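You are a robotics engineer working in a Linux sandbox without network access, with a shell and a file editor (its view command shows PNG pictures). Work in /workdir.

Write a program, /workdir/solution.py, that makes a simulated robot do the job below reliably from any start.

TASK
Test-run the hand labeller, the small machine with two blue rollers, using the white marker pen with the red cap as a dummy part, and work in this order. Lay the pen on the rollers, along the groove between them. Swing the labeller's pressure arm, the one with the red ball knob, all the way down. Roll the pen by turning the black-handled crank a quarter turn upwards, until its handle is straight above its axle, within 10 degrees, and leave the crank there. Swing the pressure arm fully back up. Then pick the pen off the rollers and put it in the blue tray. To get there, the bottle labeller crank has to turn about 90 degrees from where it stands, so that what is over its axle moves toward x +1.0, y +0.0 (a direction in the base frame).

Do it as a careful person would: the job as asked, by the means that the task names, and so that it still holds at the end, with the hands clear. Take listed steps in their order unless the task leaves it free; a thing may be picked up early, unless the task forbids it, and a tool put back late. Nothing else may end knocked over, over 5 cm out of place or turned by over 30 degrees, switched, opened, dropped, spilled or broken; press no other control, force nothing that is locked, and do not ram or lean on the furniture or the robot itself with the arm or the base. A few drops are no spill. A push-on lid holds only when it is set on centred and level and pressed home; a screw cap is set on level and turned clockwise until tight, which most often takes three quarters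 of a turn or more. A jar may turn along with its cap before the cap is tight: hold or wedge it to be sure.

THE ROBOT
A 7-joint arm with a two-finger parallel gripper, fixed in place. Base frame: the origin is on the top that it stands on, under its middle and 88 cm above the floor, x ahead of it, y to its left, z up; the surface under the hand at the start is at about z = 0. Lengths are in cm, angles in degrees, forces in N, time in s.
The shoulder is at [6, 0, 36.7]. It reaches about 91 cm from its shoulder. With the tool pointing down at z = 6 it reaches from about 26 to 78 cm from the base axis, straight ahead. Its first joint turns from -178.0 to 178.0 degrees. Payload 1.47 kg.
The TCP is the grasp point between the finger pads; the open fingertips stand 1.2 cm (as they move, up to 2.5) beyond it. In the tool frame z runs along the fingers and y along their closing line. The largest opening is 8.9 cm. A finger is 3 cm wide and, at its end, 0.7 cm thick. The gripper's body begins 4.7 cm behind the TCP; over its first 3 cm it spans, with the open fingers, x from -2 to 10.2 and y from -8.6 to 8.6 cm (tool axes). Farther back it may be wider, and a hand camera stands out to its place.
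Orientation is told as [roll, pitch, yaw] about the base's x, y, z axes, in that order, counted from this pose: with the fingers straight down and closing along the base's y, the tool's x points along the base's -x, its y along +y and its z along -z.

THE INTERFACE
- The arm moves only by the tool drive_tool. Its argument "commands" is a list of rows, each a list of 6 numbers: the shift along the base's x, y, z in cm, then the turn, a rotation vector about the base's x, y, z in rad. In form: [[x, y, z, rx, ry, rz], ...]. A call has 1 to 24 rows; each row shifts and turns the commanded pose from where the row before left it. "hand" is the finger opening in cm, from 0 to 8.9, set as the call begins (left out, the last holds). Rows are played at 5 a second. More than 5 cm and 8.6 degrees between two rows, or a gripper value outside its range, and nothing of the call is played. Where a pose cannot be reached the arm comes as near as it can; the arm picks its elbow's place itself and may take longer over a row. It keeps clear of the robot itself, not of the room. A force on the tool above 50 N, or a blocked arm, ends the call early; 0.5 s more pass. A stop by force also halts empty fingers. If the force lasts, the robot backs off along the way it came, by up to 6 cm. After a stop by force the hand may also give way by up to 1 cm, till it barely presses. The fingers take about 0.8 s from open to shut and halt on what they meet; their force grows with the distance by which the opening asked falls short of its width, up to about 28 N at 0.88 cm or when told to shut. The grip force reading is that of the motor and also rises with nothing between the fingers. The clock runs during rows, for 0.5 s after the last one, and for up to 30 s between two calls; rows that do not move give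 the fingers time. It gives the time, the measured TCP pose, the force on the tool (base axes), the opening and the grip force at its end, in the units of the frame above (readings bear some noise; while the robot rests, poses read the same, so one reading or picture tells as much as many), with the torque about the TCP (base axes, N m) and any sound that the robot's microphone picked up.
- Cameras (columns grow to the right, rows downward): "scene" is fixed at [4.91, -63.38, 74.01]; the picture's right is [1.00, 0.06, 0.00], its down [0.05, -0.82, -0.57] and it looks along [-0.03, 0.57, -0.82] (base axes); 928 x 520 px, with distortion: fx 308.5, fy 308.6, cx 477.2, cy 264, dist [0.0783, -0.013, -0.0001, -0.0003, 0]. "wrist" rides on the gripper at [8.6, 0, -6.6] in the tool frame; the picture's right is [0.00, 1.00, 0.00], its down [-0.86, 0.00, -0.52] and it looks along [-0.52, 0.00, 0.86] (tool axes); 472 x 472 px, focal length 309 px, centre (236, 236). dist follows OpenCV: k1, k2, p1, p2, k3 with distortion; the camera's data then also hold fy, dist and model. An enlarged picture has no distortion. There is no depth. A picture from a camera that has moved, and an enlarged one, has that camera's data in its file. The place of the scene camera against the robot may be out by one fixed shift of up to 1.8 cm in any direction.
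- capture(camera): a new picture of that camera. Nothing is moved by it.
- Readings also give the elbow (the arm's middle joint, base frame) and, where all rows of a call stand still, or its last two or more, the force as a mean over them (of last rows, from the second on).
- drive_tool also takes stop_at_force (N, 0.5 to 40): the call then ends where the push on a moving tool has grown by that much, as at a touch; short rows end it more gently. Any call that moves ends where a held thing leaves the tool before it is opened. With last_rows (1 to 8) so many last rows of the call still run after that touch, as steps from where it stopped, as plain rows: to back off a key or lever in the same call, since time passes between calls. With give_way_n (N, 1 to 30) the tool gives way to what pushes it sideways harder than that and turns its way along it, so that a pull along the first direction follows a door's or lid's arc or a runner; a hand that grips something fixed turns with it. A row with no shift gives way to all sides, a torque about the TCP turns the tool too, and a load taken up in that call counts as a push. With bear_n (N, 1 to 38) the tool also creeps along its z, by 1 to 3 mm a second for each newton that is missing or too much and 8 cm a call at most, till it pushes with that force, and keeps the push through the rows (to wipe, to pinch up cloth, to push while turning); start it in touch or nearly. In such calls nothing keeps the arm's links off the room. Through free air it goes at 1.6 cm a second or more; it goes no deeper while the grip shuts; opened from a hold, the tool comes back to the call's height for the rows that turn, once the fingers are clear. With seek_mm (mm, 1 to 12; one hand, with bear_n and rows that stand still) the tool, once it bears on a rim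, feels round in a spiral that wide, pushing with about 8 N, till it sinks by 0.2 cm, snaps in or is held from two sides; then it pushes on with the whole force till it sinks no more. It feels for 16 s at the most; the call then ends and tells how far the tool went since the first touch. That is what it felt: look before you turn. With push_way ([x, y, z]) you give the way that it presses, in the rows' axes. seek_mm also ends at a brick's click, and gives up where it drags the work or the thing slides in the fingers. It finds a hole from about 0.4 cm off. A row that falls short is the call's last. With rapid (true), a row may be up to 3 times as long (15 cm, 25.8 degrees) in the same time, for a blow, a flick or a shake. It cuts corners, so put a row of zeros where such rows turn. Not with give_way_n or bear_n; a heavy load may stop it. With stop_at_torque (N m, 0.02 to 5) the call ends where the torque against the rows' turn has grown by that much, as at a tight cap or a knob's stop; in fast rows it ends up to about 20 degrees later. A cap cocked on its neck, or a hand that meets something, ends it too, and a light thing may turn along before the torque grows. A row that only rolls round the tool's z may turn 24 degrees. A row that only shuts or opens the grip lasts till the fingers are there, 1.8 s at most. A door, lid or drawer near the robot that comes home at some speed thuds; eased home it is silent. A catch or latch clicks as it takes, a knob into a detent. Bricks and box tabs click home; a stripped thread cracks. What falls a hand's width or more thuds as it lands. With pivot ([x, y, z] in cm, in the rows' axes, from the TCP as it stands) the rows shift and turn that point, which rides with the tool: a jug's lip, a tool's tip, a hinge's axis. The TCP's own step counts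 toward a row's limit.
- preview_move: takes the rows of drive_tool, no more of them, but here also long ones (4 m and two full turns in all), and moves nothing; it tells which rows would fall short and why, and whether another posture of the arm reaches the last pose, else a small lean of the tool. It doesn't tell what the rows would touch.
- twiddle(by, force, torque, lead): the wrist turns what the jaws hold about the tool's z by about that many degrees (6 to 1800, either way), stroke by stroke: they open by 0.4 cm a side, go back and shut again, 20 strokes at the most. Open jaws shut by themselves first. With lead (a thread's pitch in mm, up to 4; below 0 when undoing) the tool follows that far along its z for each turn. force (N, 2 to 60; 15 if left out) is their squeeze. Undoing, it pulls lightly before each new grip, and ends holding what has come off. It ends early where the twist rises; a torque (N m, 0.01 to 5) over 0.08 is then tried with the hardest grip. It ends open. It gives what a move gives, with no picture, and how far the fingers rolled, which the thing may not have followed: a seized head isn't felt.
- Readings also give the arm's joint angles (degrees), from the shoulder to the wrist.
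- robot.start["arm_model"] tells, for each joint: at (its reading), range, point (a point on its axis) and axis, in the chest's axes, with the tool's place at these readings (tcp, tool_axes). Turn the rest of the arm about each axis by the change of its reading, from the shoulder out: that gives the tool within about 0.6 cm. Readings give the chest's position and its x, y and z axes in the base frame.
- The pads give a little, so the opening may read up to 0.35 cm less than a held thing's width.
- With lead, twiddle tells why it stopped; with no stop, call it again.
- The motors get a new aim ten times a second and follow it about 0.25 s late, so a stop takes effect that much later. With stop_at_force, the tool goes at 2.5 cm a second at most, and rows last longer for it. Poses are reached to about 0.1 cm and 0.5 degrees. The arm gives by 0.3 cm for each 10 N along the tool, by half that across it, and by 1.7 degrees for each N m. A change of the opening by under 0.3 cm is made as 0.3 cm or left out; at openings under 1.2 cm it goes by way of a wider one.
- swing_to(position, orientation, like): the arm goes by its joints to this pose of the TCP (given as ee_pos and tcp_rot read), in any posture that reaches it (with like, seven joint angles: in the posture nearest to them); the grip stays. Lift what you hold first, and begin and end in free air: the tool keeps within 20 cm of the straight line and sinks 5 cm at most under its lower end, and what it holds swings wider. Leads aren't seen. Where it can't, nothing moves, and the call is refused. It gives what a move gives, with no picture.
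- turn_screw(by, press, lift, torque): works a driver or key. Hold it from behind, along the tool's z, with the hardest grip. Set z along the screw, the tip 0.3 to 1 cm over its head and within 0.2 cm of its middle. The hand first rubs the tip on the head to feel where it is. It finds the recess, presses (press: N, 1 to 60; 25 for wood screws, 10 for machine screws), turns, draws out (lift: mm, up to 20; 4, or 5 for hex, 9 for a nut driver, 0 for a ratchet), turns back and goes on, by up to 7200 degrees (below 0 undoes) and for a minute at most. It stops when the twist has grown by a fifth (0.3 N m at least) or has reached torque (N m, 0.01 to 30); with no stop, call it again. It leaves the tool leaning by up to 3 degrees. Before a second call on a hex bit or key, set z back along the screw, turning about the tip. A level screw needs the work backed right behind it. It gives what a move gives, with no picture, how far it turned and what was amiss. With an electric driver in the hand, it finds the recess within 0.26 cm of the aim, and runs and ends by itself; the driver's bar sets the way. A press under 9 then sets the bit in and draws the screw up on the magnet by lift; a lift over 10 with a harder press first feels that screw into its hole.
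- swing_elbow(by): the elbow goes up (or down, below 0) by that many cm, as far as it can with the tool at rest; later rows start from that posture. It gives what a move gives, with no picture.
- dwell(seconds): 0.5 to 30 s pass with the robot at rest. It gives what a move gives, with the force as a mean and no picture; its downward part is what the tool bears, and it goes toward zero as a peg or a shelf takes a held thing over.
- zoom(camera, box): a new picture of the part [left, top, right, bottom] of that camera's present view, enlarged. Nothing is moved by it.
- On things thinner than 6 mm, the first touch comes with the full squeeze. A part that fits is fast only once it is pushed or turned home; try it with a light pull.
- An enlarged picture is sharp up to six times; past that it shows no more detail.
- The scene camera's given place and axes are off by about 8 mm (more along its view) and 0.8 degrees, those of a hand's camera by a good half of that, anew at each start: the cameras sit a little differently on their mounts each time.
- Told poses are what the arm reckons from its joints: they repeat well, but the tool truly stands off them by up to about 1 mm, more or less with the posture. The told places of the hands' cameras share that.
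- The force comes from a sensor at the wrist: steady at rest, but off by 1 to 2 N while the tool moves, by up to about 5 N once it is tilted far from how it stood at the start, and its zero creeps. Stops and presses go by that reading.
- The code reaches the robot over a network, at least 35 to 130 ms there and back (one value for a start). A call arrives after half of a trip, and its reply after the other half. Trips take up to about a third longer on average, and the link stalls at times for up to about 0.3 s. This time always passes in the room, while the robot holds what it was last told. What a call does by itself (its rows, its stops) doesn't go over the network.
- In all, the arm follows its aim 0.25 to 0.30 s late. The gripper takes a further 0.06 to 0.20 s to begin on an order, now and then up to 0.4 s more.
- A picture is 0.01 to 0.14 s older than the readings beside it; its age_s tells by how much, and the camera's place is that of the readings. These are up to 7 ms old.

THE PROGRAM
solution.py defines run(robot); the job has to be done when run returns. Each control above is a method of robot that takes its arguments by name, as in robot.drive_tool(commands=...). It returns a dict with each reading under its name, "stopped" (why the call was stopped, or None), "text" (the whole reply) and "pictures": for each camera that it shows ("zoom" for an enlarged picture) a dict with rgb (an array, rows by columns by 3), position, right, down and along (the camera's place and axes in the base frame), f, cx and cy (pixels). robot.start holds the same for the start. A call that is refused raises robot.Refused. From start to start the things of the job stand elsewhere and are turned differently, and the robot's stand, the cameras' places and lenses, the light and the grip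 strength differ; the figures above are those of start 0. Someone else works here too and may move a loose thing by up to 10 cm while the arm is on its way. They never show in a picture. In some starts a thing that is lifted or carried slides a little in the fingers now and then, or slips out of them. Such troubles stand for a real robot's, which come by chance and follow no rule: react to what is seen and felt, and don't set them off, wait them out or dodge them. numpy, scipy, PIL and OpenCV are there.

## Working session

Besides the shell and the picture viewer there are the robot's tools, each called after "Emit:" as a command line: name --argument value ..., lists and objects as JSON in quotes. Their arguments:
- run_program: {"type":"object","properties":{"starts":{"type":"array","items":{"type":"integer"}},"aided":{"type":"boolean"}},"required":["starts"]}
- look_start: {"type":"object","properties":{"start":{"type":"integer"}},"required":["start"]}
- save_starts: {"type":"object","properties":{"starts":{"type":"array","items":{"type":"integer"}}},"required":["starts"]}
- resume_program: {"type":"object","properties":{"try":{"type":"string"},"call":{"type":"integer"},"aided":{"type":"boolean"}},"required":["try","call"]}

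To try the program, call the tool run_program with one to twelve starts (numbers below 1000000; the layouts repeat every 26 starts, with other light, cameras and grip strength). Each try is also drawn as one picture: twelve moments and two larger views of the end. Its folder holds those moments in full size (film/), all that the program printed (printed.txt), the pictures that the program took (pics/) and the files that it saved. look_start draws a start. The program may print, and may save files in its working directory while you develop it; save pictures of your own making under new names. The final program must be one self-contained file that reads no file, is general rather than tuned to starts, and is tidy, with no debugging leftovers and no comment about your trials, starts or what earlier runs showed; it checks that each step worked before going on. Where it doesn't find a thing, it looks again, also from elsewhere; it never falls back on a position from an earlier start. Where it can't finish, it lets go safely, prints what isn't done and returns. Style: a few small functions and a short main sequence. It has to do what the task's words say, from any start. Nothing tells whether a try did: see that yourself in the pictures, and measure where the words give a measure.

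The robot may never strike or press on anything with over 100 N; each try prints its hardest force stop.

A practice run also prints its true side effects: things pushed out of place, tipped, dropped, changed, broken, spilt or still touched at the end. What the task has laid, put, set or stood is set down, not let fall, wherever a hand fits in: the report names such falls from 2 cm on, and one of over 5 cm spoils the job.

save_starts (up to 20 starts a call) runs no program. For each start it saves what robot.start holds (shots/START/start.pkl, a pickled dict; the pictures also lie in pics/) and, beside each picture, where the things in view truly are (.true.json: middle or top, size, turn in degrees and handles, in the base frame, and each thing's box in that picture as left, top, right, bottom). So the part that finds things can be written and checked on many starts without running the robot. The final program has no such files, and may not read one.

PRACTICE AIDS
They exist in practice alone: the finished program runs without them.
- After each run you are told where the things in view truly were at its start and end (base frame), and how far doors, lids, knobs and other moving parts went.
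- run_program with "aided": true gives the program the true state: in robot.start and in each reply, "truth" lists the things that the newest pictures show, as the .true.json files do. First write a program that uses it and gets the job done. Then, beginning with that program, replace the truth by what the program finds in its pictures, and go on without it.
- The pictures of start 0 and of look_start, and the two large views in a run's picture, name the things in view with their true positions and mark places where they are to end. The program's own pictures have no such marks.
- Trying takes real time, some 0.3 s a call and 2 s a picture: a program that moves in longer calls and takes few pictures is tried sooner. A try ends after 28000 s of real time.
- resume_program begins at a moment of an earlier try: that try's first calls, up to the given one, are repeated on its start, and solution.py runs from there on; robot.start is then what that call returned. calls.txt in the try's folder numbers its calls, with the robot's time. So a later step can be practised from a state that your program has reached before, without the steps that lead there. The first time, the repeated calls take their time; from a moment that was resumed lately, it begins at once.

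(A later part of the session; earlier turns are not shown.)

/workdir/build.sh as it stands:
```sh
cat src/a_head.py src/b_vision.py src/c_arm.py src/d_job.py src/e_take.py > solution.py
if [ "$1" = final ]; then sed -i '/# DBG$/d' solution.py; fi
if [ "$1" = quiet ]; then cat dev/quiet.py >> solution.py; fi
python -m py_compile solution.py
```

Emit:
run_program --starts '[14,15,17,18,20,21,22,23,25,60,175,180]'

```text
start 14: the program ran to its end; ended at 197 s after 120 calls; force stops 0; side effects: none; picture: runs/074_start14/film.png
truly, at the start (base frame, cm): marker pen middle [36.1, -41.7, 0.9], turned -32.0 degrees; bottle labeller rollers top [57.0, -40.0, 6.7], turned -90.0 degrees; bottle labeller pressure arm middle [64.2, -40.0, 20.6], turned to -0.0 degrees (shut 0.0, open 85.0); bottle labeller crank middle [54.0, -43.8, 6.0], turned to 90.0 degrees (shut 0.0, open 360.0); catch tray middle [26.4, -72.4, 2.5], turned -107.0 degrees; vial crimper lever middle [52.8, -17.4, 30.0], turned to -0.0 degrees (shut 0.0, open 70.0); vial crimper ram middle [54.5, -11.0, 16.6], slid to -0.0 (shut 0.0, open 4.5); bottle cap middle [20.0, -21.0, 9.3], turned 155.0 degrees; bottle cap middle [28.0, -30.0, 9.3], turned -61.0 degrees; uncrimped vial middle [27.3, -4.8, 3.2], turned -159.0 degrees; desiccant canister middle [35.8, -16.5, 1.0], turned -107.0 degrees; desiccant canister middle [36.1, -20.9, 1.0], turned -162.0 degrees; pill bottle middle [20.0, -21.0, 4.9], turned 155.0 degrees; uncrimped vial middle [27.3, 0.9, 3.2], turned 132.0 degrees; pill bottle middle [28.0, -30.0, 4.9], turned -61.0 degrees; uncrimped vial middle [20.7, -4.6, 3.2], turned -166.0 degrees
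truly, at the end (base frame, cm): marker pen middle [57.1, -39.9, 6.7], turned 90.0 degrees; bottle labeller rollers top [57.0, -40.0, 6.7], turned -90.0 degrees; bottle labeller pressure arm middle [64.2, -40.0, 20.6], turned to 0.0 degrees (shut 0.0, open 85.0); bottle labeller crank middle [54.9, -43.8, 6.9], turned to 179.7 degrees (shut 0.0, open 360.0); catch tray middle [26.4, -72.4, 2.5], turned -107.0 degrees
truly, parts that move: bottle labeller pressure arm turns from 0 (shut) to 85 (open) degrees: -0 at the start, -0 to 85 on the way, 0 at the end; bottle labeller crank turns from 0 (shut) to 360 (open) degrees: 90 at the start, 90 to 179.7 on the way, 179.7 at the end; vial crimper lever turns from 0 (shut) to 70 (open) degrees: -0 at the start, -0 to -0 on the way, -0 at the end; vial crimper ram slides from 0 (shut) to 45 (open) mm: -0 at the start, -0 to -0 on the way, -0 at the end; bottle labeller idle roller turns from 0 (shut) to 360 (open) degrees: 0 at the start, -60.7 to 0.7 on the way, -60.7 at the end; syrup filler stroke dial turns from 0 (shut) to 180 (open) degrees: 90 at the start, 90 to 90 on the way, 90 at the end; syrup filler lever turns from 0 (shut) to 60 (open) degrees: -0 at the start, -0 to -0 on the way, -0 at the end
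Done: lay the pen on the rollers
Done: swing the pressure arm down
Done: turn the crank
Done: swing the pressure arm up
Stopped, as the tray was not found. Not done: put the pen in the tray

start 15: the program ran to its end; ended at 201 s after 110 calls; force stops 0; side effects: none; picture: runs/074_start15/film.png
truly, at the start (base frame, cm): marker pen middle [35.9, -42.8, 0.9], turned 102.0 degrees; bottle labeller rollers top [57.0, -40.0, 6.7], turned -90.0 degrees; bottle labeller pressure arm middle [64.2, -40.0, 20.6], turned to -0.0 degrees (shut 0.0, open 85.0); bottle labeller crank middle [54.0, -43.8, 6.0], turned to 90.0 degrees (shut 0.0, open 360.0); catch tray middle [2.6, -76.5, 2.5], turned 3.0 degrees; vial crimper lever middle [52.8, -17.4, 30.0], turned to -0.0 degrees (shut 0.0, open 70.0); vial crimper ram middle [54.5, -11.0, 16.6], slid to -0.0 (shut 0.0, open 4.5); bottle cap middle [28.0, -30.0, 9.3], turned -61.0 degrees; bottle cap middle [20.0, -21.0, 9.3], turned 155.0 degrees; desiccant canister middle [35.8, -16.5, 1.0], turned -107.0 degrees; desiccant canister middle [36.1, -20.9, 1.0], turned -162.0 degrees; uncrimped vial middle [27.3, -4.8, 3.2], turned -159.0 degrees
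truly, at the end (base frame, cm): marker pen middle [2.6, -77.0, 1.2], turned 150.0 degrees; bottle labeller rollers top [57.0, -40.0, 6.7], turned -90.0 degrees; bottle labeller pressure arm middle [64.2, -40.0, 20.6], turned to 0.0 degrees (shut 0.0, open 85.0); bottle labeller crank middle [54.9, -43.8, 6.9], turned to 180.2 degrees (shut 0.0, open 360.0); catch tray middle [2.6, -76.5, 2.5], turned 3.0 degrees; pill bottle middle [20.0, -39.0, 4.9], turned -40.0 degrees
truly, parts that move: bottle labeller pressure arm turns from 0 (shut) to 85 (open) degrees: -0 at the start, -0 to 85 on the way, 0 at the end; bottle labeller crank turns from 0 (shut) to 360 (open) degrees: 90 at the start, 90 to 180.2 on the way, 180.2 at the end; vial crimper lever turns from 0 (shut) to 70 (open) degrees: -0 at the start, -0 to -0 on the way, -0 at the end; vial crimper ram slides from 0 (shut) to 45 (open) mm: -0 at the start, -0 to -0 on the way, -0 at the end; bottle labeller idle roller turns from 0 (shut) to 360 (open) degrees: 0 at the start, -172.8 to 0 on the way, -87 at the end; syrup filler stroke dial turns from 0 (shut) to 180 (open) degrees: 90 at the start, 90 to 90 on the way, 90 at the end
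Done: lay the pen on the rollers
Done: swing the pressure arm down
Done: turn the crank
Done: swing the pressure arm up
Done: put the pen in the tray

start 17: the program ran to its end; ended at 236 s after 136 calls; force stops 0; side effects: none; picture: runs/074_start17/film.png
truly, at the start (base frame, cm): marker pen middle [40.5, -42.4, 0.9], turned 128.0 degrees; bottle labeller rollers top [57.0, -40.0, 6.7], turned -90.0 degrees; bottle labeller pressure arm middle [64.2, -40.0, 20.6], turned to -0.0 degrees (shut 0.0, open 85.0); bottle labeller crank middle [54.0, -43.8, 6.0], turned to 90.0 degrees (shut 0.0, open 360.0); catch tray middle [19.6, -58.2, 2.5], turned -149.0 degrees; bottle cap middle [28.0, -30.0, 9.3], turned -61.0 degrees; pill bottle middle [20.0, -39.0, 4.9], turned -40.0 degrees; bottle cap middle [20.0, -21.0, 9.3], turned 155.0 degrees; pill bottle middle [28.0, -30.0, 4.9], turned -61.0 degrees; pill bottle middle [20.0, -21.0, 4.9], turned 155.0 degrees; desiccant canister middle [36.0, -25.4, 1.0], turned 16.0 degrees
truly, at the end (base frame, cm): marker pen middle [19.6, -58.6, 1.3], turned 34.0 degrees; bottle labeller pressure arm middle [64.2, -40.0, 20.6], turned to 0.0 degrees (shut 0.0, open 85.0); bottle labeller crank middle [54.9, -43.8, 6.9], turned to 179.4 degrees (shut 0.0, open 360.0); catch tray middle [19.6, -58.2, 2.5], turned -149.0 degrees; pill bottle middle [20.0, -39.0, 4.9], turned -40.0 degrees; bottle cap middle [28.0, -30.0, 9.3], turned -61.0 degrees; pill bottle middle [28.0, -30.0, 4.9], turned -61.0 degrees; bottle cap middle [20.0, -21.0, 9.3], turned 155.0 degrees; pill bottle middle [20.0, -21.0, 4.9], turned 155.0 degrees; desiccant canister middle [36.1, -20.9, 1.0], turned -162.0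 degrees; bottle labeller idle roller middle [59.1, -40.0, 6.0], turned to -209.2 degrees (shut 0.0, open 360.0)
truly, parts that move: bottle labeller pressure arm turns from 0 (shut) to 85 (open) degrees: -0 at the start, -0 to 85 on the way, 0 at the end; bottle labeller crank turns from 0 (shut) to 360 (open) degrees: 90 at the start, 90 to 179.7 on the way, 179.4 at the end; bottle labeller idle roller turns from 0 (shut) to 360 (open) degrees: 0 at the start, -291.5 to 0.1 on the way, -209.2 at the end; vial crimper ram slides from 0 (shut) to 45 (open) mm: -0 at the start, -0 to -0 on the way, -0 at the end; syrup filler stroke dial turns from 0 (shut) to 180 (open) degrees: 90 at the start, 90 to 90 on the way, 90 at the end; syrup filler lever turns from 0 (shut) to 60 (open) degrees: -0 at the start, -0 to -0 on the way, -0 at the end; vial crimper lever turns from 0 (shut) to 70 (open) degrees: -0 at the start, -0 to -0 on the way, -0 at the end
Done: lay the pen on the rollers
Done: swing the pressure arm down
Done: turn the crank
Done: swing the pressure arm up
Done: put the pen in the tray

start 18: the program ran to its end; ended at 240 s after 134 calls; force stops 0; side effects: none; picture: runs/074_start18/film.png
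truly, at the start (base frame, cm): marker pen middle [40.9, -44.6, 0.9], turned -136.0 degrees; bottle labeller rollers top [57.0, -40.0, 6.7], turned -90.0 degrees; bottle labeller pressure arm middle [64.2, -40.0, 20.6], turned to -0.0 degrees (shut 0.0, open 85.0); bottle labeller crank middle [54.0, -43.8, 6.0], turned to 90.0 degrees (shut 0.0, open 360.0); catch tray middle [14.0, -73.1, 2.5], turned 110.0 degrees; bottle cap middle [28.0, -30.0, 9.3], turned -61.0 degrees; bottle cap middle [20.0, -21.0, 9.3], turned 155.0 degrees; pill bottle middle [20.0, -39.0, 4.9], turned -40.0 degrees; pill bottle middle [28.0, -30.0, 4.9], turned -61.0 degrees; pill bottle middle [20.0, -21.0, 4.9], turned 155.0 degrees
truly, at the end (base frame, cm): marker pen middle [12.9, -70.3, 1.2], turned 67.0 degrees; bottle labeller rollers top [57.0, -40.0, 6.7], turned -90.0 degrees; bottle labeller pressure arm middle [64.2, -40.0, 20.6], turned to -0.0 degrees (shut 0.0, open 85.0); bottle labeller crank middle [54.9, -43.8, 6.9], turned to 181.4 degrees (shut 0.0, open 360.0); catch tray middle [14.0, -73.1, 2.5], turned 110.0 degrees; pill bottle middle [20.0, -39.0, 4.9], turned -40.0 degrees; record pad middle [22.5, -99.0, 0.5], turned -87.0 degrees; sample tablet middle [35.8, -93.0, 0.8], turned -90.0 degrees; sample tablet middle [38.0, -93.0, 0.8], turned -90.0 degrees; sample dish middle [38.0, -93.0, 0.7], turned -90.0 degrees; sample tablet middle [40.2, -93.0, 0.8], turned -90.0 degrees; bottle cap middle [28.0, -30.0, 9.3], turned -61.0 degrees
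truly, parts that move: bottle labeller pressure arm turns from 0 (shut) to 85 (open) degrees: -0 at the start, -0 to 85 on the way, -0 at the end; bottle labeller crank turns from 0 (shut) to 360 (open) degrees: 90 at the start, 89.9 to 181.4 on the way, 181.4 at the end; bottle labeller idle roller turns from 0 (shut) to 360 (open) degrees: 0 at the start, -264 to 0.1 on the way, -162.1 at the end; vial crimper lever turns from 0 (shut) to 70 (open) degrees: -0 at the start, -0 to -0 on the way, -0 at the end; vial crimper ram slides from 0 (shut) to 45 (open) mm: -0 at the start, -0 to -0 on the way, 0 at the end; syrup filler stroke dial turns from 0 (shut) to 180 (open) degrees: 90 at the start, 90 to 90 on the way, 90 at the end; syrup filler lever turns from 0 (shut) to 60 (open) degrees: -0 at the start, -0 to -0 on the way, -0 at the end
Done: lay the pen on the rollers
Done: swing the pressure arm down
Done: turn the crank
Done: swing the pressure arm up
Done: put the pen in the tray

start 20: the program ran to its end; ended at 225 s after 119 calls; force stops 0; side effects: none; picture: runs/074_start20/film.png
truly, at the start (base frame, cm): marker pen middle [33.5, -43.2, 0.9], turned -26.0 degrees; bottle labeller rollers top [57.0, -40.0, 6.7], turned -90.0 degrees; bottle labeller pressure arm middle [64.2, -40.0, 20.6], turned to -0.0 degrees (shut 0.0, open 85.0); bottle labeller crank middle [54.0, -43.8, 6.0], turned to 90.0 degrees (shut 0.0, open 360.0); vial crimper lever middle [52.8, -17.4, 30.0], turned to -0.0 degrees (shut 0.0, open 70.0); vial crimper ram middle [54.5, -11.0, 16.6], slid to -0.0 (shut 0.0, open 4.5); bottle cap middle [28.0, -30.0, 9.3], turned -61.0 degrees; bottle cap middle [20.0, -21.0, 9.3], turned 155.0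 degrees; desiccant canister middle [35.8, -16.5, 1.0], turned -107.0 degrees
truly, at the end (base frame, cm): marker pen middle [-1.4, -75.3, 1.3], turned -16.0 degrees; bottle labeller rollers top [57.0, -40.0, 6.7], turned -90.0 degrees; bottle labeller pressure arm middle [64.2, -40.0, 20.6], turned to 0.0 degrees (shut 0.0, open 85.0); bottle labeller crank middle [54.9, -43.8, 6.9], turned to 182.6 degrees (shut 0.0, open 360.0); catch tray middle [-1.2, -75.0, 2.5], turned -23.0 degrees; record pad middle [22.5, -99.0, 0.5], turned -87.0 degrees; pill bottle middle [20.0, -39.0, 4.9], turned -40.0 degrees; sample tablet middle [35.8, -93.0, 0.8], turned -90.0 degrees
truly, parts that move: bottle labeller pressure arm turns from 0 (shut) to 85 (open) degrees: -0 at the start, -0 to 85 on the way, 0 at the end; bottle labeller crank turns from 0 (shut) to 360 (open) degrees: 90 at the start, 89.9 to 182.6 on the way, 182.6 at the end; vial crimper lever turns from 0 (shut) to 70 (open) degrees: -0 at the start, -0 to -0 on the way, -0 at the end; vial crimper ram slides from 0 (shut) to 45 (open) mm: -0 at the start, -0 to -0 on the way, -0 at the end; bottle labeller idle roller turns from 0 (shut) to 360 (open) degrees: 0 at the start, -241.6 to 0 on the way, -134.6 at the end; syrup filler stroke dial turns from 0 (shut) to 180 (open) degrees: 90 at the start, 90 to 90 on the way, 90 at the end; syrup filler lever turns from 0 (shut) to 60 (open) degrees: -0 at the start, -0 to -0 on the way, -0 at the end
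Done: lay the pen on the rollers
Done: swing the pressure arm down
Done: turn the crank
Done: swing the pressure arm up
Done: put the pen in the tray

start 21: the program ran to its end; ended at 203 s after 104 calls; force stops 0; side effects: none; picture: runs/074_start21/film.png
truly, at the start (base frame, cm): marker pen middle [32.2, -46.3, 0.9], turned -91.0 degrees; bottle labeller rollers top [57.0, -40.0, 6.7], turned -90.0 degrees; bottle labeller pressure arm middle [64.2, -40.0, 20.6], turned to -0.0 degrees (shut 0.0, open 85.0); bottle labeller crank middle [54.0, -43.8, 6.0], turned to 90.0 degrees (shut 0.0, open 360.0); catch tray middle [10.1, -79.1, 2.5], turned -20.0 degrees; pill bottle middle [20.0, -39.0, 4.9], turned -40.0 degrees
truly, at the end (base frame, cm): marker pen middle [39.7, -40.8, 0.9], turned 91.0 degrees; bottle labeller rollers top [57.0, -40.0, 6.7], turned -90.0 degrees; bottle labeller pressure arm middle [64.2, -40.0, 20.6], turned to 0.0 degrees (shut 0.0, open 85.0); bottle labeller crank middle [54.9, -43.8, 6.9], turned to 180.8 degrees (shut 0.0, open 360.0); catch tray middle [10.1, -79.1, 2.5], turned -20.0 degrees; bottle cap middle [28.0, -30.0, 9.3], turned -61.0 degrees; pill bottle middle [28.0, -30.0, 4.9], turned -61.0 degrees; desiccant canister middle [36.0, -25.4, 1.0], turned 16.0 degrees; bottle labeller idle roller middle [59.1, -40.0, 6.0], turned to -135.1 degrees (shut 0.0, open 360.0); desiccant canister middle [36.1, -20.9, 1.0], turned -162.0 degrees; pill bottle middle [20.0, -39.0, 4.9], turned -40.0 degrees; desiccant canister middle [35.8, -16.5, 1.0], turned -107.0 degrees; bottle cap middle [20.0, -21.0, 9.3], turned 155.0 degrees; pill bottle middle [20.0, -21.0, 4.9], turned 155.0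 degrees; vial crimper lever middle [52.8, -17.4, 30.0], turned to -0.0 degrees (shut 0.0, open 70.0); vial crimper ram middle [54.5, -11.0, 16.6], slid to -0.0 (shut 0.0, open 4.5)
truly, parts that move: bottle labeller pressure arm turns from 0 (shut) to 85 (open) degrees: -0 at the start, -0 to 85 on the way, 0 at the end; bottle labeller crank turns from 0 (shut) to 360 (open) degrees: 90 at the start, 90 to 180.8 on the way, 180.8 at the end; vial crimper lever turns from 0 (shut) to 70 (open) degrees: -0 at the start, -0 to -0 on the way, -0 at the end; bottle labeller idle roller turns from 0 (shut) to 360 (open) degrees: 0 at the start, -230.6 to 0 on the way, -135.1 at the end; vial crimper ram slides from 0 (shut) to 45 (open) mm: -0 at the start, -0 to -0 on the way, -0 at the end; syrup filler stroke dial turns from 0 (shut) to 180 (open) degrees: 90 at the start, 90 to 90 on the way, 90 at the end
Done: lay the pen on the rollers
Done: swing the pressure arm down
Done: turn the crank
Done: swing the pressure arm up
Stopped, as the tray is out of reach. Not done: put the pen in the tray

start 22: the program ran to its end; ended at 69 s after 37 calls; force stops 1, the hardest at 50 N; side effects: crimper lever is still touched; picture: runs/074_start22/film.png
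truly, at the start (base frame, cm): marker pen middle [31.9, -45.4, 0.9], turned -134.0 degrees; bottle labeller rollers top [57.0, -40.0, 6.7], turned -90.0 degrees; bottle labeller pressure arm middle [64.2, -40.0, 20.6], turned to -0.0 degrees (shut 0.0, open 85.0); bottle labeller crank middle [54.0, -43.8, 6.0], turned to 90.0 degrees (shut 0.0, open 360.0); catch tray middle [13.1, -75.5, 2.5], turned 63.0 degrees; vial crimper lever middle [52.8, -17.4, 30.0], turned to -0.0 degrees (shut 0.0, open 70.0); vial crimper ram middle [54.5, -11.0, 16.6], slid to -0.0 (shut 0.0, open 4.5); bottle cap middle [20.0, -21.0, 9.3], turned 155.0 degrees; uncrimped vial middle [27.3, -4.8, 3.2], turned -159.0 degrees; uncrimped vial middle [27.3, 0.9, 3.2], turned 132.0 degrees; bottle cap middle [28.0, -30.0, 9.3], turned -61.0 degrees; uncrimped vial middle [27.0, 6.7, 3.2], turned 142.0 degrees; serum vial middle [49.0, 9.5, 3.2], turned 24.0 degrees; desiccant canister middle [35.8, -16.5, 1.0], turned -107.0 degrees; uncrimped vial middle [20.7, -4.6, 3.2], turned -166.0 degrees; uncrimped vial middle [20.7, 1.0, 3.2], turned 39.0 degrees
truly, at the end (base frame, cm): marker pen middle [57.1, -40.2, 6.8], turned 90.0 degrees; bottle labeller rollers top [57.0, -40.0, 6.7], turned -90.0 degrees; bottle labeller pressure arm middle [64.2, -40.0, 20.6], turned to -0.0 degrees (shut 0.0, open 85.0); bottle labeller crank middle [54.0, -43.8, 6.0], turned to 90.0 degrees (shut 0.0, open 360.0); catch tray middle [13.1, -75.5, 2.5], turned 63.0 degrees; bottle cap middle [28.0, -30.0, 9.3], turned -61.0 degrees; pill bottle middle [28.0, -30.0, 4.9], turned -61.0 degrees; pill bottle middle [20.0, -39.0, 4.9], turned -40.0 degrees; bottle cap middle [20.0, -21.0, 9.3],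 turned 155.0 degrees; vial crimper lever middle [52.8, -17.4, 30.0], turned to -0.0 degrees (shut 0.0, open 70.0); desiccant canister middle [36.0, -25.4, 1.0], turned 16.0 degrees; pill bottle middle [20.0, -21.0, 4.9], turned 155.0 degrees; desiccant canister middle [36.1, -20.9, 1.0], turned -162.0 degrees; bottle labeller idle roller middle [59.1, -40.0, 6.0], turned to -3.7 degrees (shut 0.0, open 360.0); desiccant canister middle [35.8, -16.5, 1.0], turned -107.0 degrees
truly, parts that move: bottle labeller pressure arm turns from 0 (shut) to 85 (open) degrees: -0 at the start, -0 to -0 on the way, -0 at the end; bottle labeller crank turns from 0 (shut) to 360 (open) degrees: 90 at the start, 90 to 90 on the way, 90 at the end; vial crimper lever turns from 0 (shut) to 70 (open) degrees: -0 at the start, -0 to -0 on the way, -0 at the end; vial crimper ram slides from 0 (shut) to 45 (open) mm: -0 at the start, -0 to -0 on the way, -0 at the end; bottle labeller idle roller turns from 0 (shut) to 360 (open) degrees: 0 at the start, -3.8 to 0 on the way, -3.7 at the end; syrup filler stroke dial turns from 0 (shut) to 180 (open) degrees: 90 at the start, 90 to 90 on the way, 90 at the end
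Done: lay the pen on the rollers
Stopped, as stopped in row 2: the arm was blocked (hand on something outside); the commanded pose is now the measured one. Not done: swing the pressure arm down; turn the crank; swing the pressure arm up; put the pen in the tray

start 23: the program ran to its end; ended at 198 s after 101 calls; force stops 0; side effects: none; picture: runs/074_start23/film.png
truly, at the start (base frame, cm): marker pen middle [42.4, -46.3, 0.9], turned -102.0 degrees; bottle labeller rollers top [57.0, -40.0, 6.7], turned -90.0 degrees; bottle labeller pressure arm middle [64.2, -40.0, 20.6], turned to -0.0 degrees (shut 0.0, open 85.0); bottle labeller crank middle [54.0, -43.8, 6.0], turned to 90.0 degrees (shut 0.0, open 360.0); catch tray middle [3.8, -74.2, 2.5], turned 45.0 degrees; vial crimper lever middle [52.8, -17.4, 30.0], turned to -0.0 degrees (shut 0.0, open 70.0); vial crimper ram middle [54.5, -11.0, 16.6], slid to -0.0 (shut 0.0, open 4.5); bottle cap middle [28.0, -30.0, 9.3], turned -61.0 degrees; bottle cap middle [20.0, -21.0, 9.3], turned 155.0 degrees
truly, at the end (base frame, cm): marker pen middle [3.6, -72.6, 1.2], turned 68.0 degrees; bottle labeller rollers top [57.0, -40.0, 6.7], turned -90.0 degrees; bottle labeller pressure arm middle [64.2, -40.0, 20.6], turned to 0.0 degrees (shut 0.0, open 85.0); bottle labeller crank middle [54.9, -43.8, 6.9], turned to 181.1 degrees (shut 0.0, open 360.0); catch tray middle [3.8, -74.2, 2.5], turned 45.0 degrees; record pad middle [22.5, -99.0, 0.5], turned -87.0 degrees; pill bottle middle [20.0, -39.0, 4.9], turned -40.0 degrees; sample tablet middle [35.8, -93.0, 0.8], turned -90.0 degrees; sample tablet middle [38.0, -93.0, 0.8], turned -90.0 degrees; sample dish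 middle [38.0, -93.0, 0.7], turned -90.0 degrees
truly, parts that move: bottle labeller pressure arm turns from 0 (shut) to 85 (open) degrees: -0 at the start, -0 to 85 on the way, 0 at the end; bottle labeller crank turns from 0 (shut) to 360 (open) degrees: 90 at the start, 90 to 181.1 on the way, 181.1 at the end; vial crimper lever turns from 0 (shut) to 70 (open) degrees: -0 at the start, -0 to -0 on the way, -0 at the end; vial crimper ram slides from 0 (shut) to 45 (open) mm: -0 at the start, -0 to -0 on the way, -0 at the end; bottle labeller idle roller turns from 0 (shut) to 360 (open) degrees: 0 at the start, -209.5 to 0.4 on the way, -106.9 at the end; syrup filler stroke dial turns from 0 (shut) to 180 (open) degrees: 90 at the start, 90 to 90 on the way, 90 at the end; syrup filler lever turns from 0 (shut) to 60 (open) degrees: -0 at the start, -0 to -0 on the way, -0 at the end
Done: lay the pen on the rollers
Done: swing the pressure arm down
Done: turn the crank
Done: swing the pressure arm up
Done: put the pen in the tray

start 25: the program ran to its end; ended at 199 s after 106 calls; force stops 0; side effects: none; picture: runs/074_start25/film.png
truly, at the start (base frame, cm): marker pen middle [40.1, -42.7, 0.9], turned 15.0 degrees; bottle labeller rollers top [57.0, -40.0, 6.7], turned -90.0 degrees; bottle labeller pressure arm middle [64.2, -40.0, 20.6], turned to -0.0 degrees (shut 0.0, open 85.0); bottle labeller crank middle [54.0, -43.8, 6.0], turned to 90.0 degrees (shut 0.0, open 360.0); catch tray middle [20.8, -66.6, 2.5], turned -156.0 degrees; vial crimper lever middle [52.8, -17.4, 30.0], turned to -0.0 degrees (shut 0.0, open 70.0); bottle cap middle [28.0, -30.0, 9.3], turned -61.0 degrees; bottle cap middle [20.0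, -21.0, 9.3], turned 155.0 degrees; pill bottle middle [28.0, -30.0, 4.9], turned -61.0 degrees; pill bottle middle [20.0, -39.0, 4.9], turned -40.0 degrees; pill bottle middle [20.0, -21.0, 4.9], turned 155.0 degrees; vial crimper ram middle [54.5, -11.0, 16.6], slid to -0.0 (shut 0.0, open 4.5); desiccant canister middle [36.0, -25.4, 1.0], turned 16.0 degrees; desiccant canister middle [36.1, -20.9, 1.0], turned -162.0 degrees
truly, at the end (base frame, cm): marker pen middle [20.7, -66.8, 1.2], turned 33.0 degrees; bottle labeller rollers top [57.0, -40.0, 6.7], turned -90.0 degrees; bottle labeller pressure arm middle [64.2, -40.0, 20.6], turned to 0.0 degrees (shut 0.0, open 85.0); bottle labeller crank middle [54.9, -43.8, 6.9], turned to 181.1 degrees (shut 0.0, open 360.0); catch tray middle [20.8, -66.7, 2.5], turned -156.0 degrees; pill bottle middle [20.0, -39.0, 4.9], turned -40.0 degrees; sample tablet middle [35.8, -93.0, 0.8], turned -90.0 degrees; sample tablet middle [38.0, -93.0, 0.8], turned -90.0 degrees; sample dish middle [38.0, -93.0, 0.7], turned -90.0 degrees; sample tablet middle [40.2, -93.0, 0.8], turned -90.0 degrees; pill bottle middle [28.0, -30.0, 4.9], turned -61.0 degrees
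truly, parts that move: bottle labeller pressure arm turns from 0 (shut) to 85 (open) degrees: -0 at the start, -0 to 85 on the way, 0 at the end; bottle labeller crank turns from 0 (shut) to 360 (open) degrees: 90 at the start, 89.9 to 181.1 on the way, 181.1 at the end; vial crimper lever turns from 0 (shut) to 70 (open) degrees: -0 at the start, -0 to -0 on the way, -0 at the end; vial crimper ram slides from 0 (shut) to 45 (open) mm: -0 at the start, -0 to -0 on the way, -0 at the end; bottle labeller idle roller turns from 0 (shut) to 360 (open) degrees: 0 at the start, -233.2 to 0 on the way, -128.2 at the end; syrup filler stroke dial turns from 0 (shut) to 180 (open) degrees: 90 at the start, 90 to 90 on the way, 90 at the end; syrup filler lever turns from 0 (shut) to 60 (open) degrees: -0 at the start, -0 to -0 on the way, -0 at the end
Done: lay the pen on the rollers
Done: swing the pressure arm down
Done: turn the crank
Done: swing the pressure arm up
Done: put the pen in the tray

start 60: the program ran to its end; ended at 218 s after 117 calls; force stops 0; side effects: none; picture: runs/074_start60/film.png
truly, at the start (base frame, cm): marker pen middle [62.4, 14.0, 0.9], turned -48.0 degrees; bottle labeller rollers top [82.7, 2.1, 6.7], turned -135.0 degrees; bottle labeller pressure arm middle [87.8, -3.0, 20.6], turned to -0.0 degrees (shut 0.0, open 85.0); bottle labeller crank middle [77.9, 1.6, 6.0], turned to 90.0 degrees (shut 0.0, open 360.0); catch tray middle [32.0, 16.1, 2.5], turned -68.0 degrees; thickness gauge plunger middle [40.5, -39.1, 24.4], slid to 4.99 (shut 0.0, open 5.0)
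truly, at the end (base frame, cm): marker pen middle [32.3, 16.0, 1.3], turned 102.0 degrees; bottle labeller rollers top [82.7, 2.1, 6.7], turned -135.0 degrees; bottle labeller pressure arm middle [87.8, -3.0, 20.6], turned to 0.0 degrees (shut 0.0, open 85.0); bottle labeller crank middle [78.6, 0.9, 6.9], turned to 183.6 degrees (shut 0.0, open 360.0); catch tray middle [32.0, 16.1, 2.5], turned -68.0 degrees; pill bottle middle [57.3, 29.0, 4.9], turned -85.0 degrees; record pad middle [16.6, -15.2, 0.5], turned -132.0 degrees; bottle cap middle [69.3, 29.7, 9.3], turned -106.0 degrees; sample tablet middle [30.3, -20.4, 0.8], turned -135.0 degrees; pill bottle middle [69.3, 29.7, 4.9], turned -106.0 degrees; sample tablet middle [31.8, -21.9, 0.8], turned -135.0 degrees; sample dish middle [31.8, -21.9, 0.7], turned -135.0 degrees
truly, parts that move: bottle labeller pressure arm turns from 0 (shut) to 85 (open) degrees: -0 at the start, -0 to 85 on the way, 0 at the end; bottle labeller crank turns from 0 (shut) to 360 (open) degrees: 90 at the start, 90 to 184 on the way, 183.6 at the end; thickness gauge plunger slides from 0 (shut) to 50 (open) mm: 49.9 at the start, 49.9 to 49.9 on the way, 49.9 at the end; vial crimper lever turns from 0 (shut) to 70 (open) degrees: -0 at the start, -0 to -0 on the way, -0 at the end; bottle labeller idle roller turns from 0 (shut) to 360 (open) degrees: 0 at the start, -263.9 to 2.7 on the way, -180.5 at the end; vial crimper ram slides from 0 (shut) to 45 (open) mm: -0 at the start, -0 to -0 on the way, -0 at the end; syrup filler stroke dial turns from 0 (shut) to 180 (open) degrees: 90 at the start, 90 to 90 on the way, 90 at the end; syrup filler lever turns from 0 (shut) to 60 (open) degrees: -0 at the start, -0 to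 -0 on the way, -0 at the end
Done: lay the pen on the rollers
Done: swing the pressure arm down
Done: turn the crank
Done: swing the pressure arm up
Done: put the pen in the tray

start 175: the program ran to its end; ended at 176 s after 101 calls; force stops 0; side effects: none; picture: runs/074_start175/film.png
truly, at the start (base frame, cm): marker pen middle [55.8, -4.1, 0.9], turned 111.0 degrees; bottle labeller rollers top [68.6, 12.0, 6.7], turned -45.0 degrees; bottle labeller pressure arm middle [73.7, 17.1, 20.6], turned to -0.0 degrees (shut 0.0, open 85.0); bottle labeller crank middle [69.1, 7.3, 6.0], turned to 90.0 degrees (shut 0.0, open 360.0); catch tray middle [45.5, -48.4, 2.5], turned -104.0 degrees; pill bottle middle [41.7, -13.4, 4.9], turned 5.0 degrees; bottle cap middle [41.0, -1.4, 9.3], turned -16.0 degrees; bottle cap middle [29.0, -0.7, 9.3], turned -160.0 degrees; pill bottle middle [41.0, -1.4, 4.9], turned -16.0 degrees; pill bottle middle [29.0, -0.7, 4.9], turned -160.0 degrees
truly, at the end (base frame, cm): marker pen middle [45.0, -48.4, 1.2], turned 80.0 degrees; bottle labeller rollers top [68.6, 12.0, 6.7], turned -45.0 degrees; bottle labeller pressure arm middle [73.7, 17.1, 20.6], turned to 0.0 degrees (shut 0.0, open 85.0); bottle labeller crank middle [69.8, 7.9, 6.9], turned to 183.9 degrees (shut 0.0, open 360.0); catch tray middle [45.5, -48.4, 2.5], turned -104.0 degrees; pill bottle middle [41.7, -13.4, 4.9], turned 5.0 degrees; record pad middle [85.9, -54.1, 0.5], turned -42.0 degrees
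truly, parts that move: bottle labeller pressure arm turns from 0 (shut) to 85 (open) degrees: -0 at the start, -0 to 85 on the way, 0 at the end; bottle labeller crank turns from 0 (shut) to 360 (open) degrees: 90 at the start, 90 to 183.9 on the way, 183.9 at the end; vial crimper lever turns from 0 (shut) to 70 (open) degrees: -0 at the start, -0 to -0 on the way, -0 at the end; bottle labeller idle roller turns from 0 (shut) to 360 (open) degrees: 0 at the start, -171.3 to 0.4 on the way, -87.1 at the end; syrup filler stroke dial turns from 0 (shut) to 180 (open) degrees: 90 at the start, 90 to 90 on the way, 90 at the end; vial crimper ram slides from 0 (shut) to 45 (open) mm: -0 at the start, -0 to -0 on the way, -0 at the end; syrup filler lever turns from 0 (shut) to 60 (open) degrees: -0 at the start, -0 to -0 on the way, -0 at the end
Done: lay the pen on the rollers
Done: swing the pressure arm down
Done: turn the crank
Done: swing the pressure arm up
Done: put the pen in the tray

start 180: the program ran to its end; ended at 202 s after 107 calls; force stops 0; side effects: none; picture: runs/074_start180/film.png
truly, at the start (base frame, cm): marker pen middle [40.1, 56.5, 0.9], turned -172.0 degrees; bottle labeller rollers top [57.0, 60.0, 6.7], turned -90.0 degrees; bottle labeller pressure arm middle [64.2, 60.0, 20.6], turned to -0.0 degrees (shut 0.0, open 85.0); bottle labeller crank middle [54.0, 56.2, 6.0], turned to 90.0 degrees (shut 0.0, open 360.0); catch tray middle [4.7, 34.7, 2.5], turned 47.0 degrees
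truly, at the end (base frame, cm): marker pen middle [4.1, 34.7, 1.4], turned 52.0 degrees; bottle labeller rollers top [57.0, 60.0, 6.7], turned -90.0 degrees; bottle labeller pressure arm middle [64.2, 60.0, 20.6], turned to -0.0 degrees (shut 0.0, open 85.0); bottle labeller crank middle [54.9, 56.2, 6.9], turned to 180.2 degrees (shut 0.0, open 360.0); catch tray middle [4.7, 34.7, 2.5], turned 47.0 degrees; pill bottle middle [20.0, 61.0, 4.9], turned -40.0 degrees; record pad middle [22.5, 1.0, 0.5], turned -87.0 degrees; bottle cap middle [28.0, 70.0, 9.3], turned -61.0 degrees
truly, parts that move: bottle labeller pressure arm turns from 0 (shut) to 85 (open) degrees: -0 at the start, -0 to 85 on the way, -0 at the end; bottle labeller crank turns from 0 (shut) to 360 (open) degrees: 90 at the start, 90 to 180.2 on the way, 180.2 at the end; bottle labeller idle roller turns from 0 (shut) to 360 (open) degrees: 0 at the start, -258.1 to 0.1 on the way, -172.4 at the end; syrup filler stroke dial turns from 0 (shut) to 180 (open) degrees: 90 at the start, 90 to 90 on the way, 90 at the end; syrup filler lever turns from 0 (shut) to 60 (open) degrees: -0 at the start, -0 to -0 on the way, -0 at the end; thickness gauge data key slides from 0 (shut) to 3 (open) mm: -0 at the start, -0 to -0 on the way, -0 at the end
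Done: lay the pen on the rollers
Done: swing the pressure arm down
Done: turn the crank
Done: swing the pressure arm up
Done: put the pen in the tray
```

View /workdir/runs/074_start22/film.png

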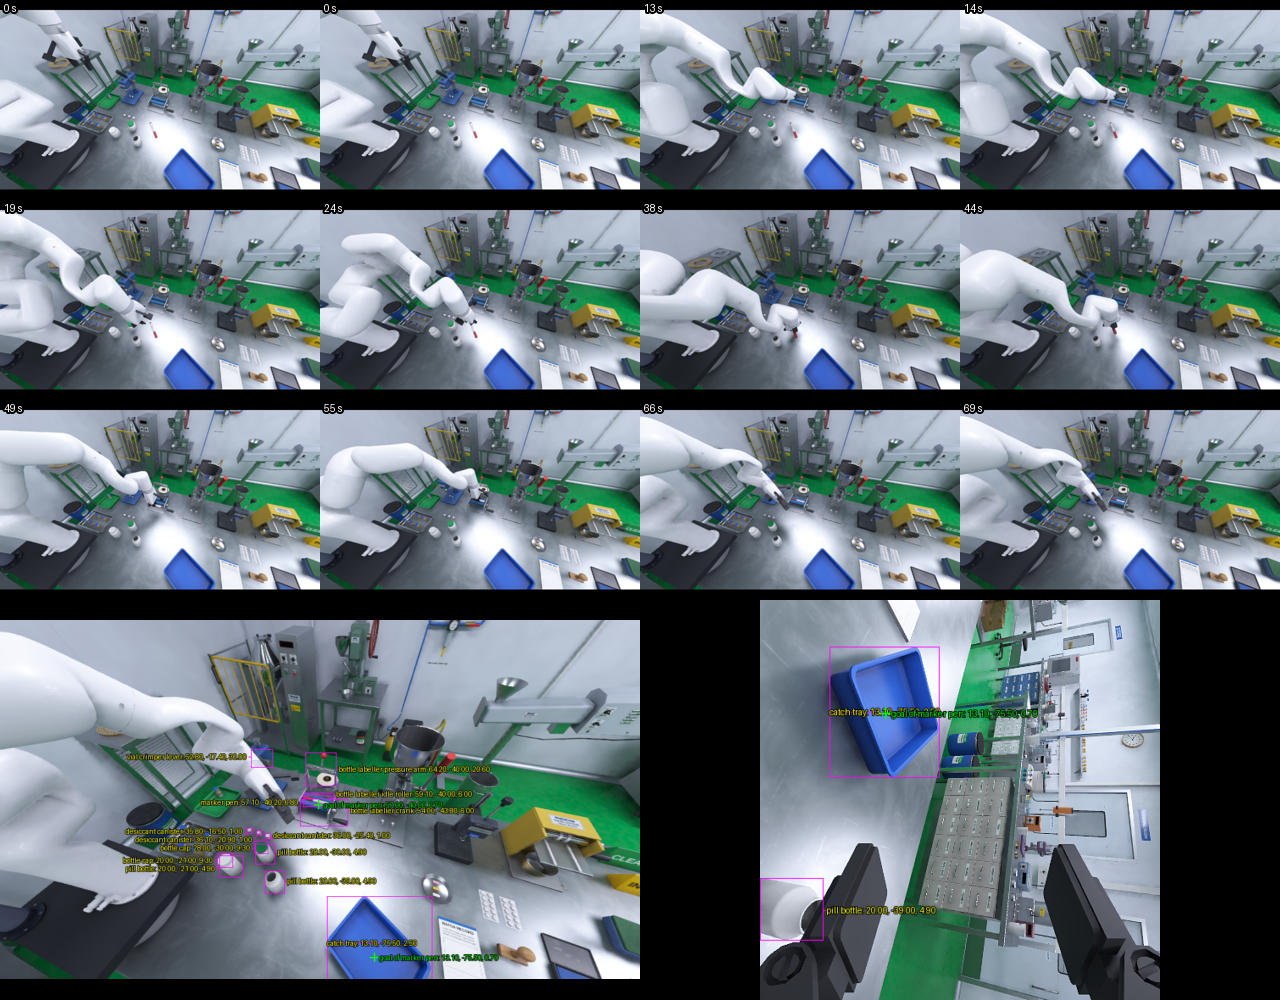

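```bash
cd /workdir && tail -12 runs/074_start22/calls.txt | cut -c1-400; ls runs/074_start22 runs/074_start14/pics runs/074_start21/pics; ls dev; cat dev/load.py
```

```text
26 51.7 s capture
27 53.0 s drive_tool
28 55.1 s drive_tool
29 56.3 s drive_tool
30 57.7 s drive_tool
31 57.8 s capture
32 60.5 s drive_tool
33 62.1 s drive_tool
34 64.8 s swing_to
35 65.8 s drive_tool
36 67.0 s drive_tool
37 68.8 s drive_tool
runs/074_start14/pics:
000_scene.json
000_scene.png
000_wrist.json
000_wrist.png
001_wrist.json
001_wrist.png
002_scene.json
002_scene.png
004_wrist.json
004_wrist.png
008_wrist.json
008_wrist.png
011_wrist.json
011_wrist.png
012_wrist.json
012_wrist.png
016_wrist.json
016_wrist.png
019_wrist.json
019_wrist.png
021_wrist.json
021_wrist.png
030_wrist.json
030_wrist.png
032_wrist.json
032_wrist.png
034_wrist.json
034_wrist.png
037_wrist.json
037_wrist.png
039_wrist.json
039_wrist.png
047_wrist.json
047_wrist.png
053_wrist.json
053_wrist.png
059_wrist.json
059_wrist.png
075_wrist.json
075_wrist.png
080_wrist.json
080_wrist.png
090_wrist.json
090_wrist.png
096_wrist.json
096_wrist.png
112_wrist.json
112_wrist.png
115_wrist.json
115_wrist.png
116_scene.json
116_scene.png
119_wrist.json
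119_wrist.png
120_scene.json
120_scene.png
122_wrist.json
122_wrist.png
123_scene.json
123_scene.png
125_wrist.json
125_wrist.png
126_scene.json
126_scene.png
128_wrist.json
128_wrist.png
129_scene.json
129_scene.png
131_wrist.json
131_wrist.png
132_scene.json
132_scene.png
134_wrist.json
134_wrist.png
135_scene.json
135_scene.png
137_wrist.json
137_wrist.png
138_scene.json
138_scene.png
140_wrist.json
140_wrist.png
141_scene.json
141_scene.png

runs/074_start21/pics:
000_scene.json
000_scene.png
000_wrist.json
000_wrist.png
001_wrist.json
001_wrist.png
002_scene.json
002_scene.png
004_wrist.json
004_wrist.png
005_scene.json
005_scene.png
007_wrist.json
007_wrist.png
010_wrist.json
010_wrist.png
012_wrist.json
012_wrist.png
015_wrist.json
015_wrist.png
016_wrist.json
016_wrist.png
017_scene.json
017_scene.png
021_wrist.json
021_wrist.png
025_wrist.json
025_wrist.png
028_wrist.json
028_wrist.png
037_wrist.json
037_wrist.png
044_wrist.json
044_wrist.png
050_wrist.json
050_wrist.png
065_wrist.json
065_wrist.png
070_wrist.json
070_wrist.png
080_wrist.json
080_wrist.png
086_wrist.json
086_wrist.png
100_wrist.json
100_wrist.png
104_wrist.json
104_wrist.png
105_scene.json
105_scene.png
107_wrist.json
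107_wrist.png
113_wrist.json
113_wrist.png
119_wrist.json
119_wrist.png

runs/074_start22:
calls.txt
film
film.png
pics
printed.txt
solution.py
base.py
crop.py
data.py
g.py
geo.py
h.py
kn.py
load.py
m
mos.py
pv.py
quiet.py
rep.py
sub.py
t1.py
t2.py
t3.py
t4.py
t5.py
t6.py
t7.py
t8.py
x.py
import sys; sys.path.insert(0, '.')
from solution import *
Rq = lambda w, x, y, z: Rotation.from_quat([x, y, z, w]).as_matrix()
LINKS = [((6, 0, 36.7), np.eye(3), (0, 2.9, -1.2), 2.382), ((0, 0, 0), Rq(1, -1, 0, 0), (0, -12.856, 1.735), 1.869),
 ((0, -29.3, 0), Rq(1, 1, 0, 0), (4.66, -2.463, -.768), 1.638), ((5.25, 0, 0), Rq(1, 1, 0, 0), (7.047, -11.575, 1.2), 1.727),
 ((7.75, -34.25, 0), Rq(1, 1, 0, 0), (0, 1.6, -2.6), 1.32), ((0, 0, 0), Rq(1, 1, 0, 0), (6.469, 3.278, 2.141), 1.325),
 ((7.6, 9.7, 0), Rq(1, -1, 0, 0), (0, 0, 4), 1.15)]
LIM = np.array([50, 50, 30, 30, 30, 20, 20]) - 0.7
def fk(q):
    p, R = np.zeros(3), np.eye(3); P, A, C = [], [], []
    for (o, r, c, m), a in zip(LINKS, np.r_[q[:3], 180 - q[3], q[4:]]):
        p = p + R @ o; R = R @ r @ turn(UP, a); P.append(p); A.append(R[:, 2]); C.append(p + R @ c)
    return np.array(P), np.array(A), np.array(C), p + R @ [0, 0, 15.0], R
def gravity(q):
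    P, A, C, *_ = fk(q); m = np.array([l[3] for l in LINKS])
    return np.array([np.cross(C[i:] - P[i], 9.81 * m[i:, None] * UP).sum(0) @ A[i] for i in range(7)]) / 100
def jac(q):
    P, A, _, t, _ = fk(q); return np.cross(A, t - P) / 100
def ik(pos, axes, j3, seed):
    def res(x):
        q = np.insert(x, 2, j3); *_, t, R = fk(q)
        return np.r_[t - pos, 20 * Rotation.from_matrix(R @ axes.T).as_rotvec()]
    r = least_squares(res, np.delete(seed, 2)); return np.insert(r.x, 2, j3), r.cost
def capacity(q, t):
    g, k = gravity(q), jac(q) @ t
    c = (LIM * np.sign(k + 1e-9) - g) / (k + 1e-9)
    return c.min(), c.argmin() + 1
STANDS = {'A': Frame(57, -40, 0), '19': Frame(68.6, 12, 45), '16': Frame(82.7, 2.1, -45), '24': Frame(57, 60, 0)}
def tangent(L, a): return L.axes @ np.cross(V, unit(knob_at(a) - LEVER_PIVOT))
if __name__ == '__main__':
    q = [-28.9, 27.8, -9.1, 122.4, 14.2, -3.7, 58.7]; print(fk(q)[3], fk(q)[4][:, 2], fk(q)[0][3], gravity(q).round(1))
    print(fk([-76.2, -13.1, 4.1, 109.3, 0.9, 83.8, 107.8])[3:])
    print(gravity([-5.0, 46.7, 4.3, 89.6, -59.2, 0.8, -5.2]).round(1), gravity([-22.0, 25.3, -16.3, 117.7, 4.4, 6.3, 50.2]).round(1))
    for name, L in STANDS.items():
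        print(name, 'lean', np.degrees(np.arccos(-knob_axes(L, 0)[2, 2])).round())
        for j3 in (-80, -60, -40, -20, 0, 20, 40, 60, 80):
            out = []; q = np.array([bearing(L.origin - SHOULDER) - j3 * .6, 35, j3, 100, 0, 10, 60.])
            for a in (85, 70, 55, 30):
                ax = knob_axes(L, a); q, c = ik(L.point(knob_at(a)), ax, j3, q)
                out.append('%4.0f J%d' % capacity(q, tangent(L, a)) + ('!' if c > .01 else ' '))
                if a == 85: q0 = q
            print('  ', j3, *out, q0.round(), 'elbow', L.local(fk(q0)[0][3]).round())
```

```bash
cd /workdir && cat mkx.sh; python - <<'E'
import json
for n in ('030','032','034','037','039'):
    pass
E
ls runs/074_start22/pics runs/074_start22/film; cat runs/074_start22/printed.txt; cat dev/mos.py; cat /tmp/lever.py | head -5; cat /tmp/probe.py
```

```text
sh build.sh; cat dev/x.py >> solution.py; cat >> solution.py; python -m py_compile solution.py
runs/074_start22/film:
00_0s.png
01_0s.png
02_13s.png
03_14s.png
04_19s.png
05_24s.png
06_38s.png
07_44s.png
08_49s.png
09_55s.png
10_66s.png
11_69s.png

runs/074_start22/pics:
000_scene.json
000_scene.png
000_wrist.json
000_wrist.png
001_wrist.json
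001_wrist.png
002_scene.json
002_scene.png
004_wrist.json
004_wrist.png
007_wrist.json
007_wrist.png
009_wrist.json
009_wrist.png
010_wrist.json
010_wrist.png
012_scene.json
012_scene.png
014_wrist.json
014_wrist.png
023_wrist.json
023_wrist.png
026_wrist.json
026_wrist.png
034_wrist.json
034_wrist.png
040_wrist.json
040_wrist.png
Done: lay the pen on the rollers
Stopped, as stopped in row 2: the arm was blocked (hand on something outside); the commanded pose is now the measured one. Not done: swing the pressure arm down; turn the crank; swing the pressure arm up; put the pen in the tray
import sys,glob
from PIL import Image
run=sys.argv[1]; kind=sys.argv[2] if len(sys.argv)>2 else 'wrist'
fs=sorted(glob.glob(f'/workdir/runs/{run}*/pics/*{kind}.png'))
if len(sys.argv)>3: fs=eval('fs['+sys.argv[3]+']')
sz=int(sys.argv[4]) if len(sys.argv)>4 else 360
n=min(len(fs),max(1,1500//sz)); ims=[Image.open(f) for f in fs]
h=int(sz*ims[0].height/ims[0].width)
W=Image.new('RGB',(sz*n,h*((len(fs)+n-1)//n)))
for i,im in enumerate(ims): W.paste(im.resize((sz,h),Image.LANCZOS),((i%n)*sz,(i//n)*h))
W.save('/workdir/pics/m0.png'); print([f.split('/')[-1][:3] for f in fs])
def run(robot):
    a0 = Arm(robot); L0 = find_labeller(a0)
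    a0.travel(*before_rollers(L0, tool(far_side(L0), groove_lean(L0, 10)), 24))
    swing_lever(a0, L0, 0, 85)
    turn_crank(a0, L0)
import builtins
_log = open("log.txt", "w")
def print(*a): builtins.print(*a, file=_log, flush=True)
```

```bash
cd /workdir && python - <<'E'
from PIL import Image
import glob
d='runs/074_start14/pics/'
fs=[d+x for x in ('115_wrist.png','119_wrist.png','122_wrist.png','125_wrist.png','128_wrist.png','131_wrist.png')]
W=Image.new('RGB',(472*3,472*2+520))
for i,f in enumerate(fs): W.paste(Image.open(f),(472*(i%3),472*(i//3)))
W.paste(Image.open(d+'116_scene.png'),(0,944))
W.save('/tmp/m14.png')
E
```

```text
(no output)
```

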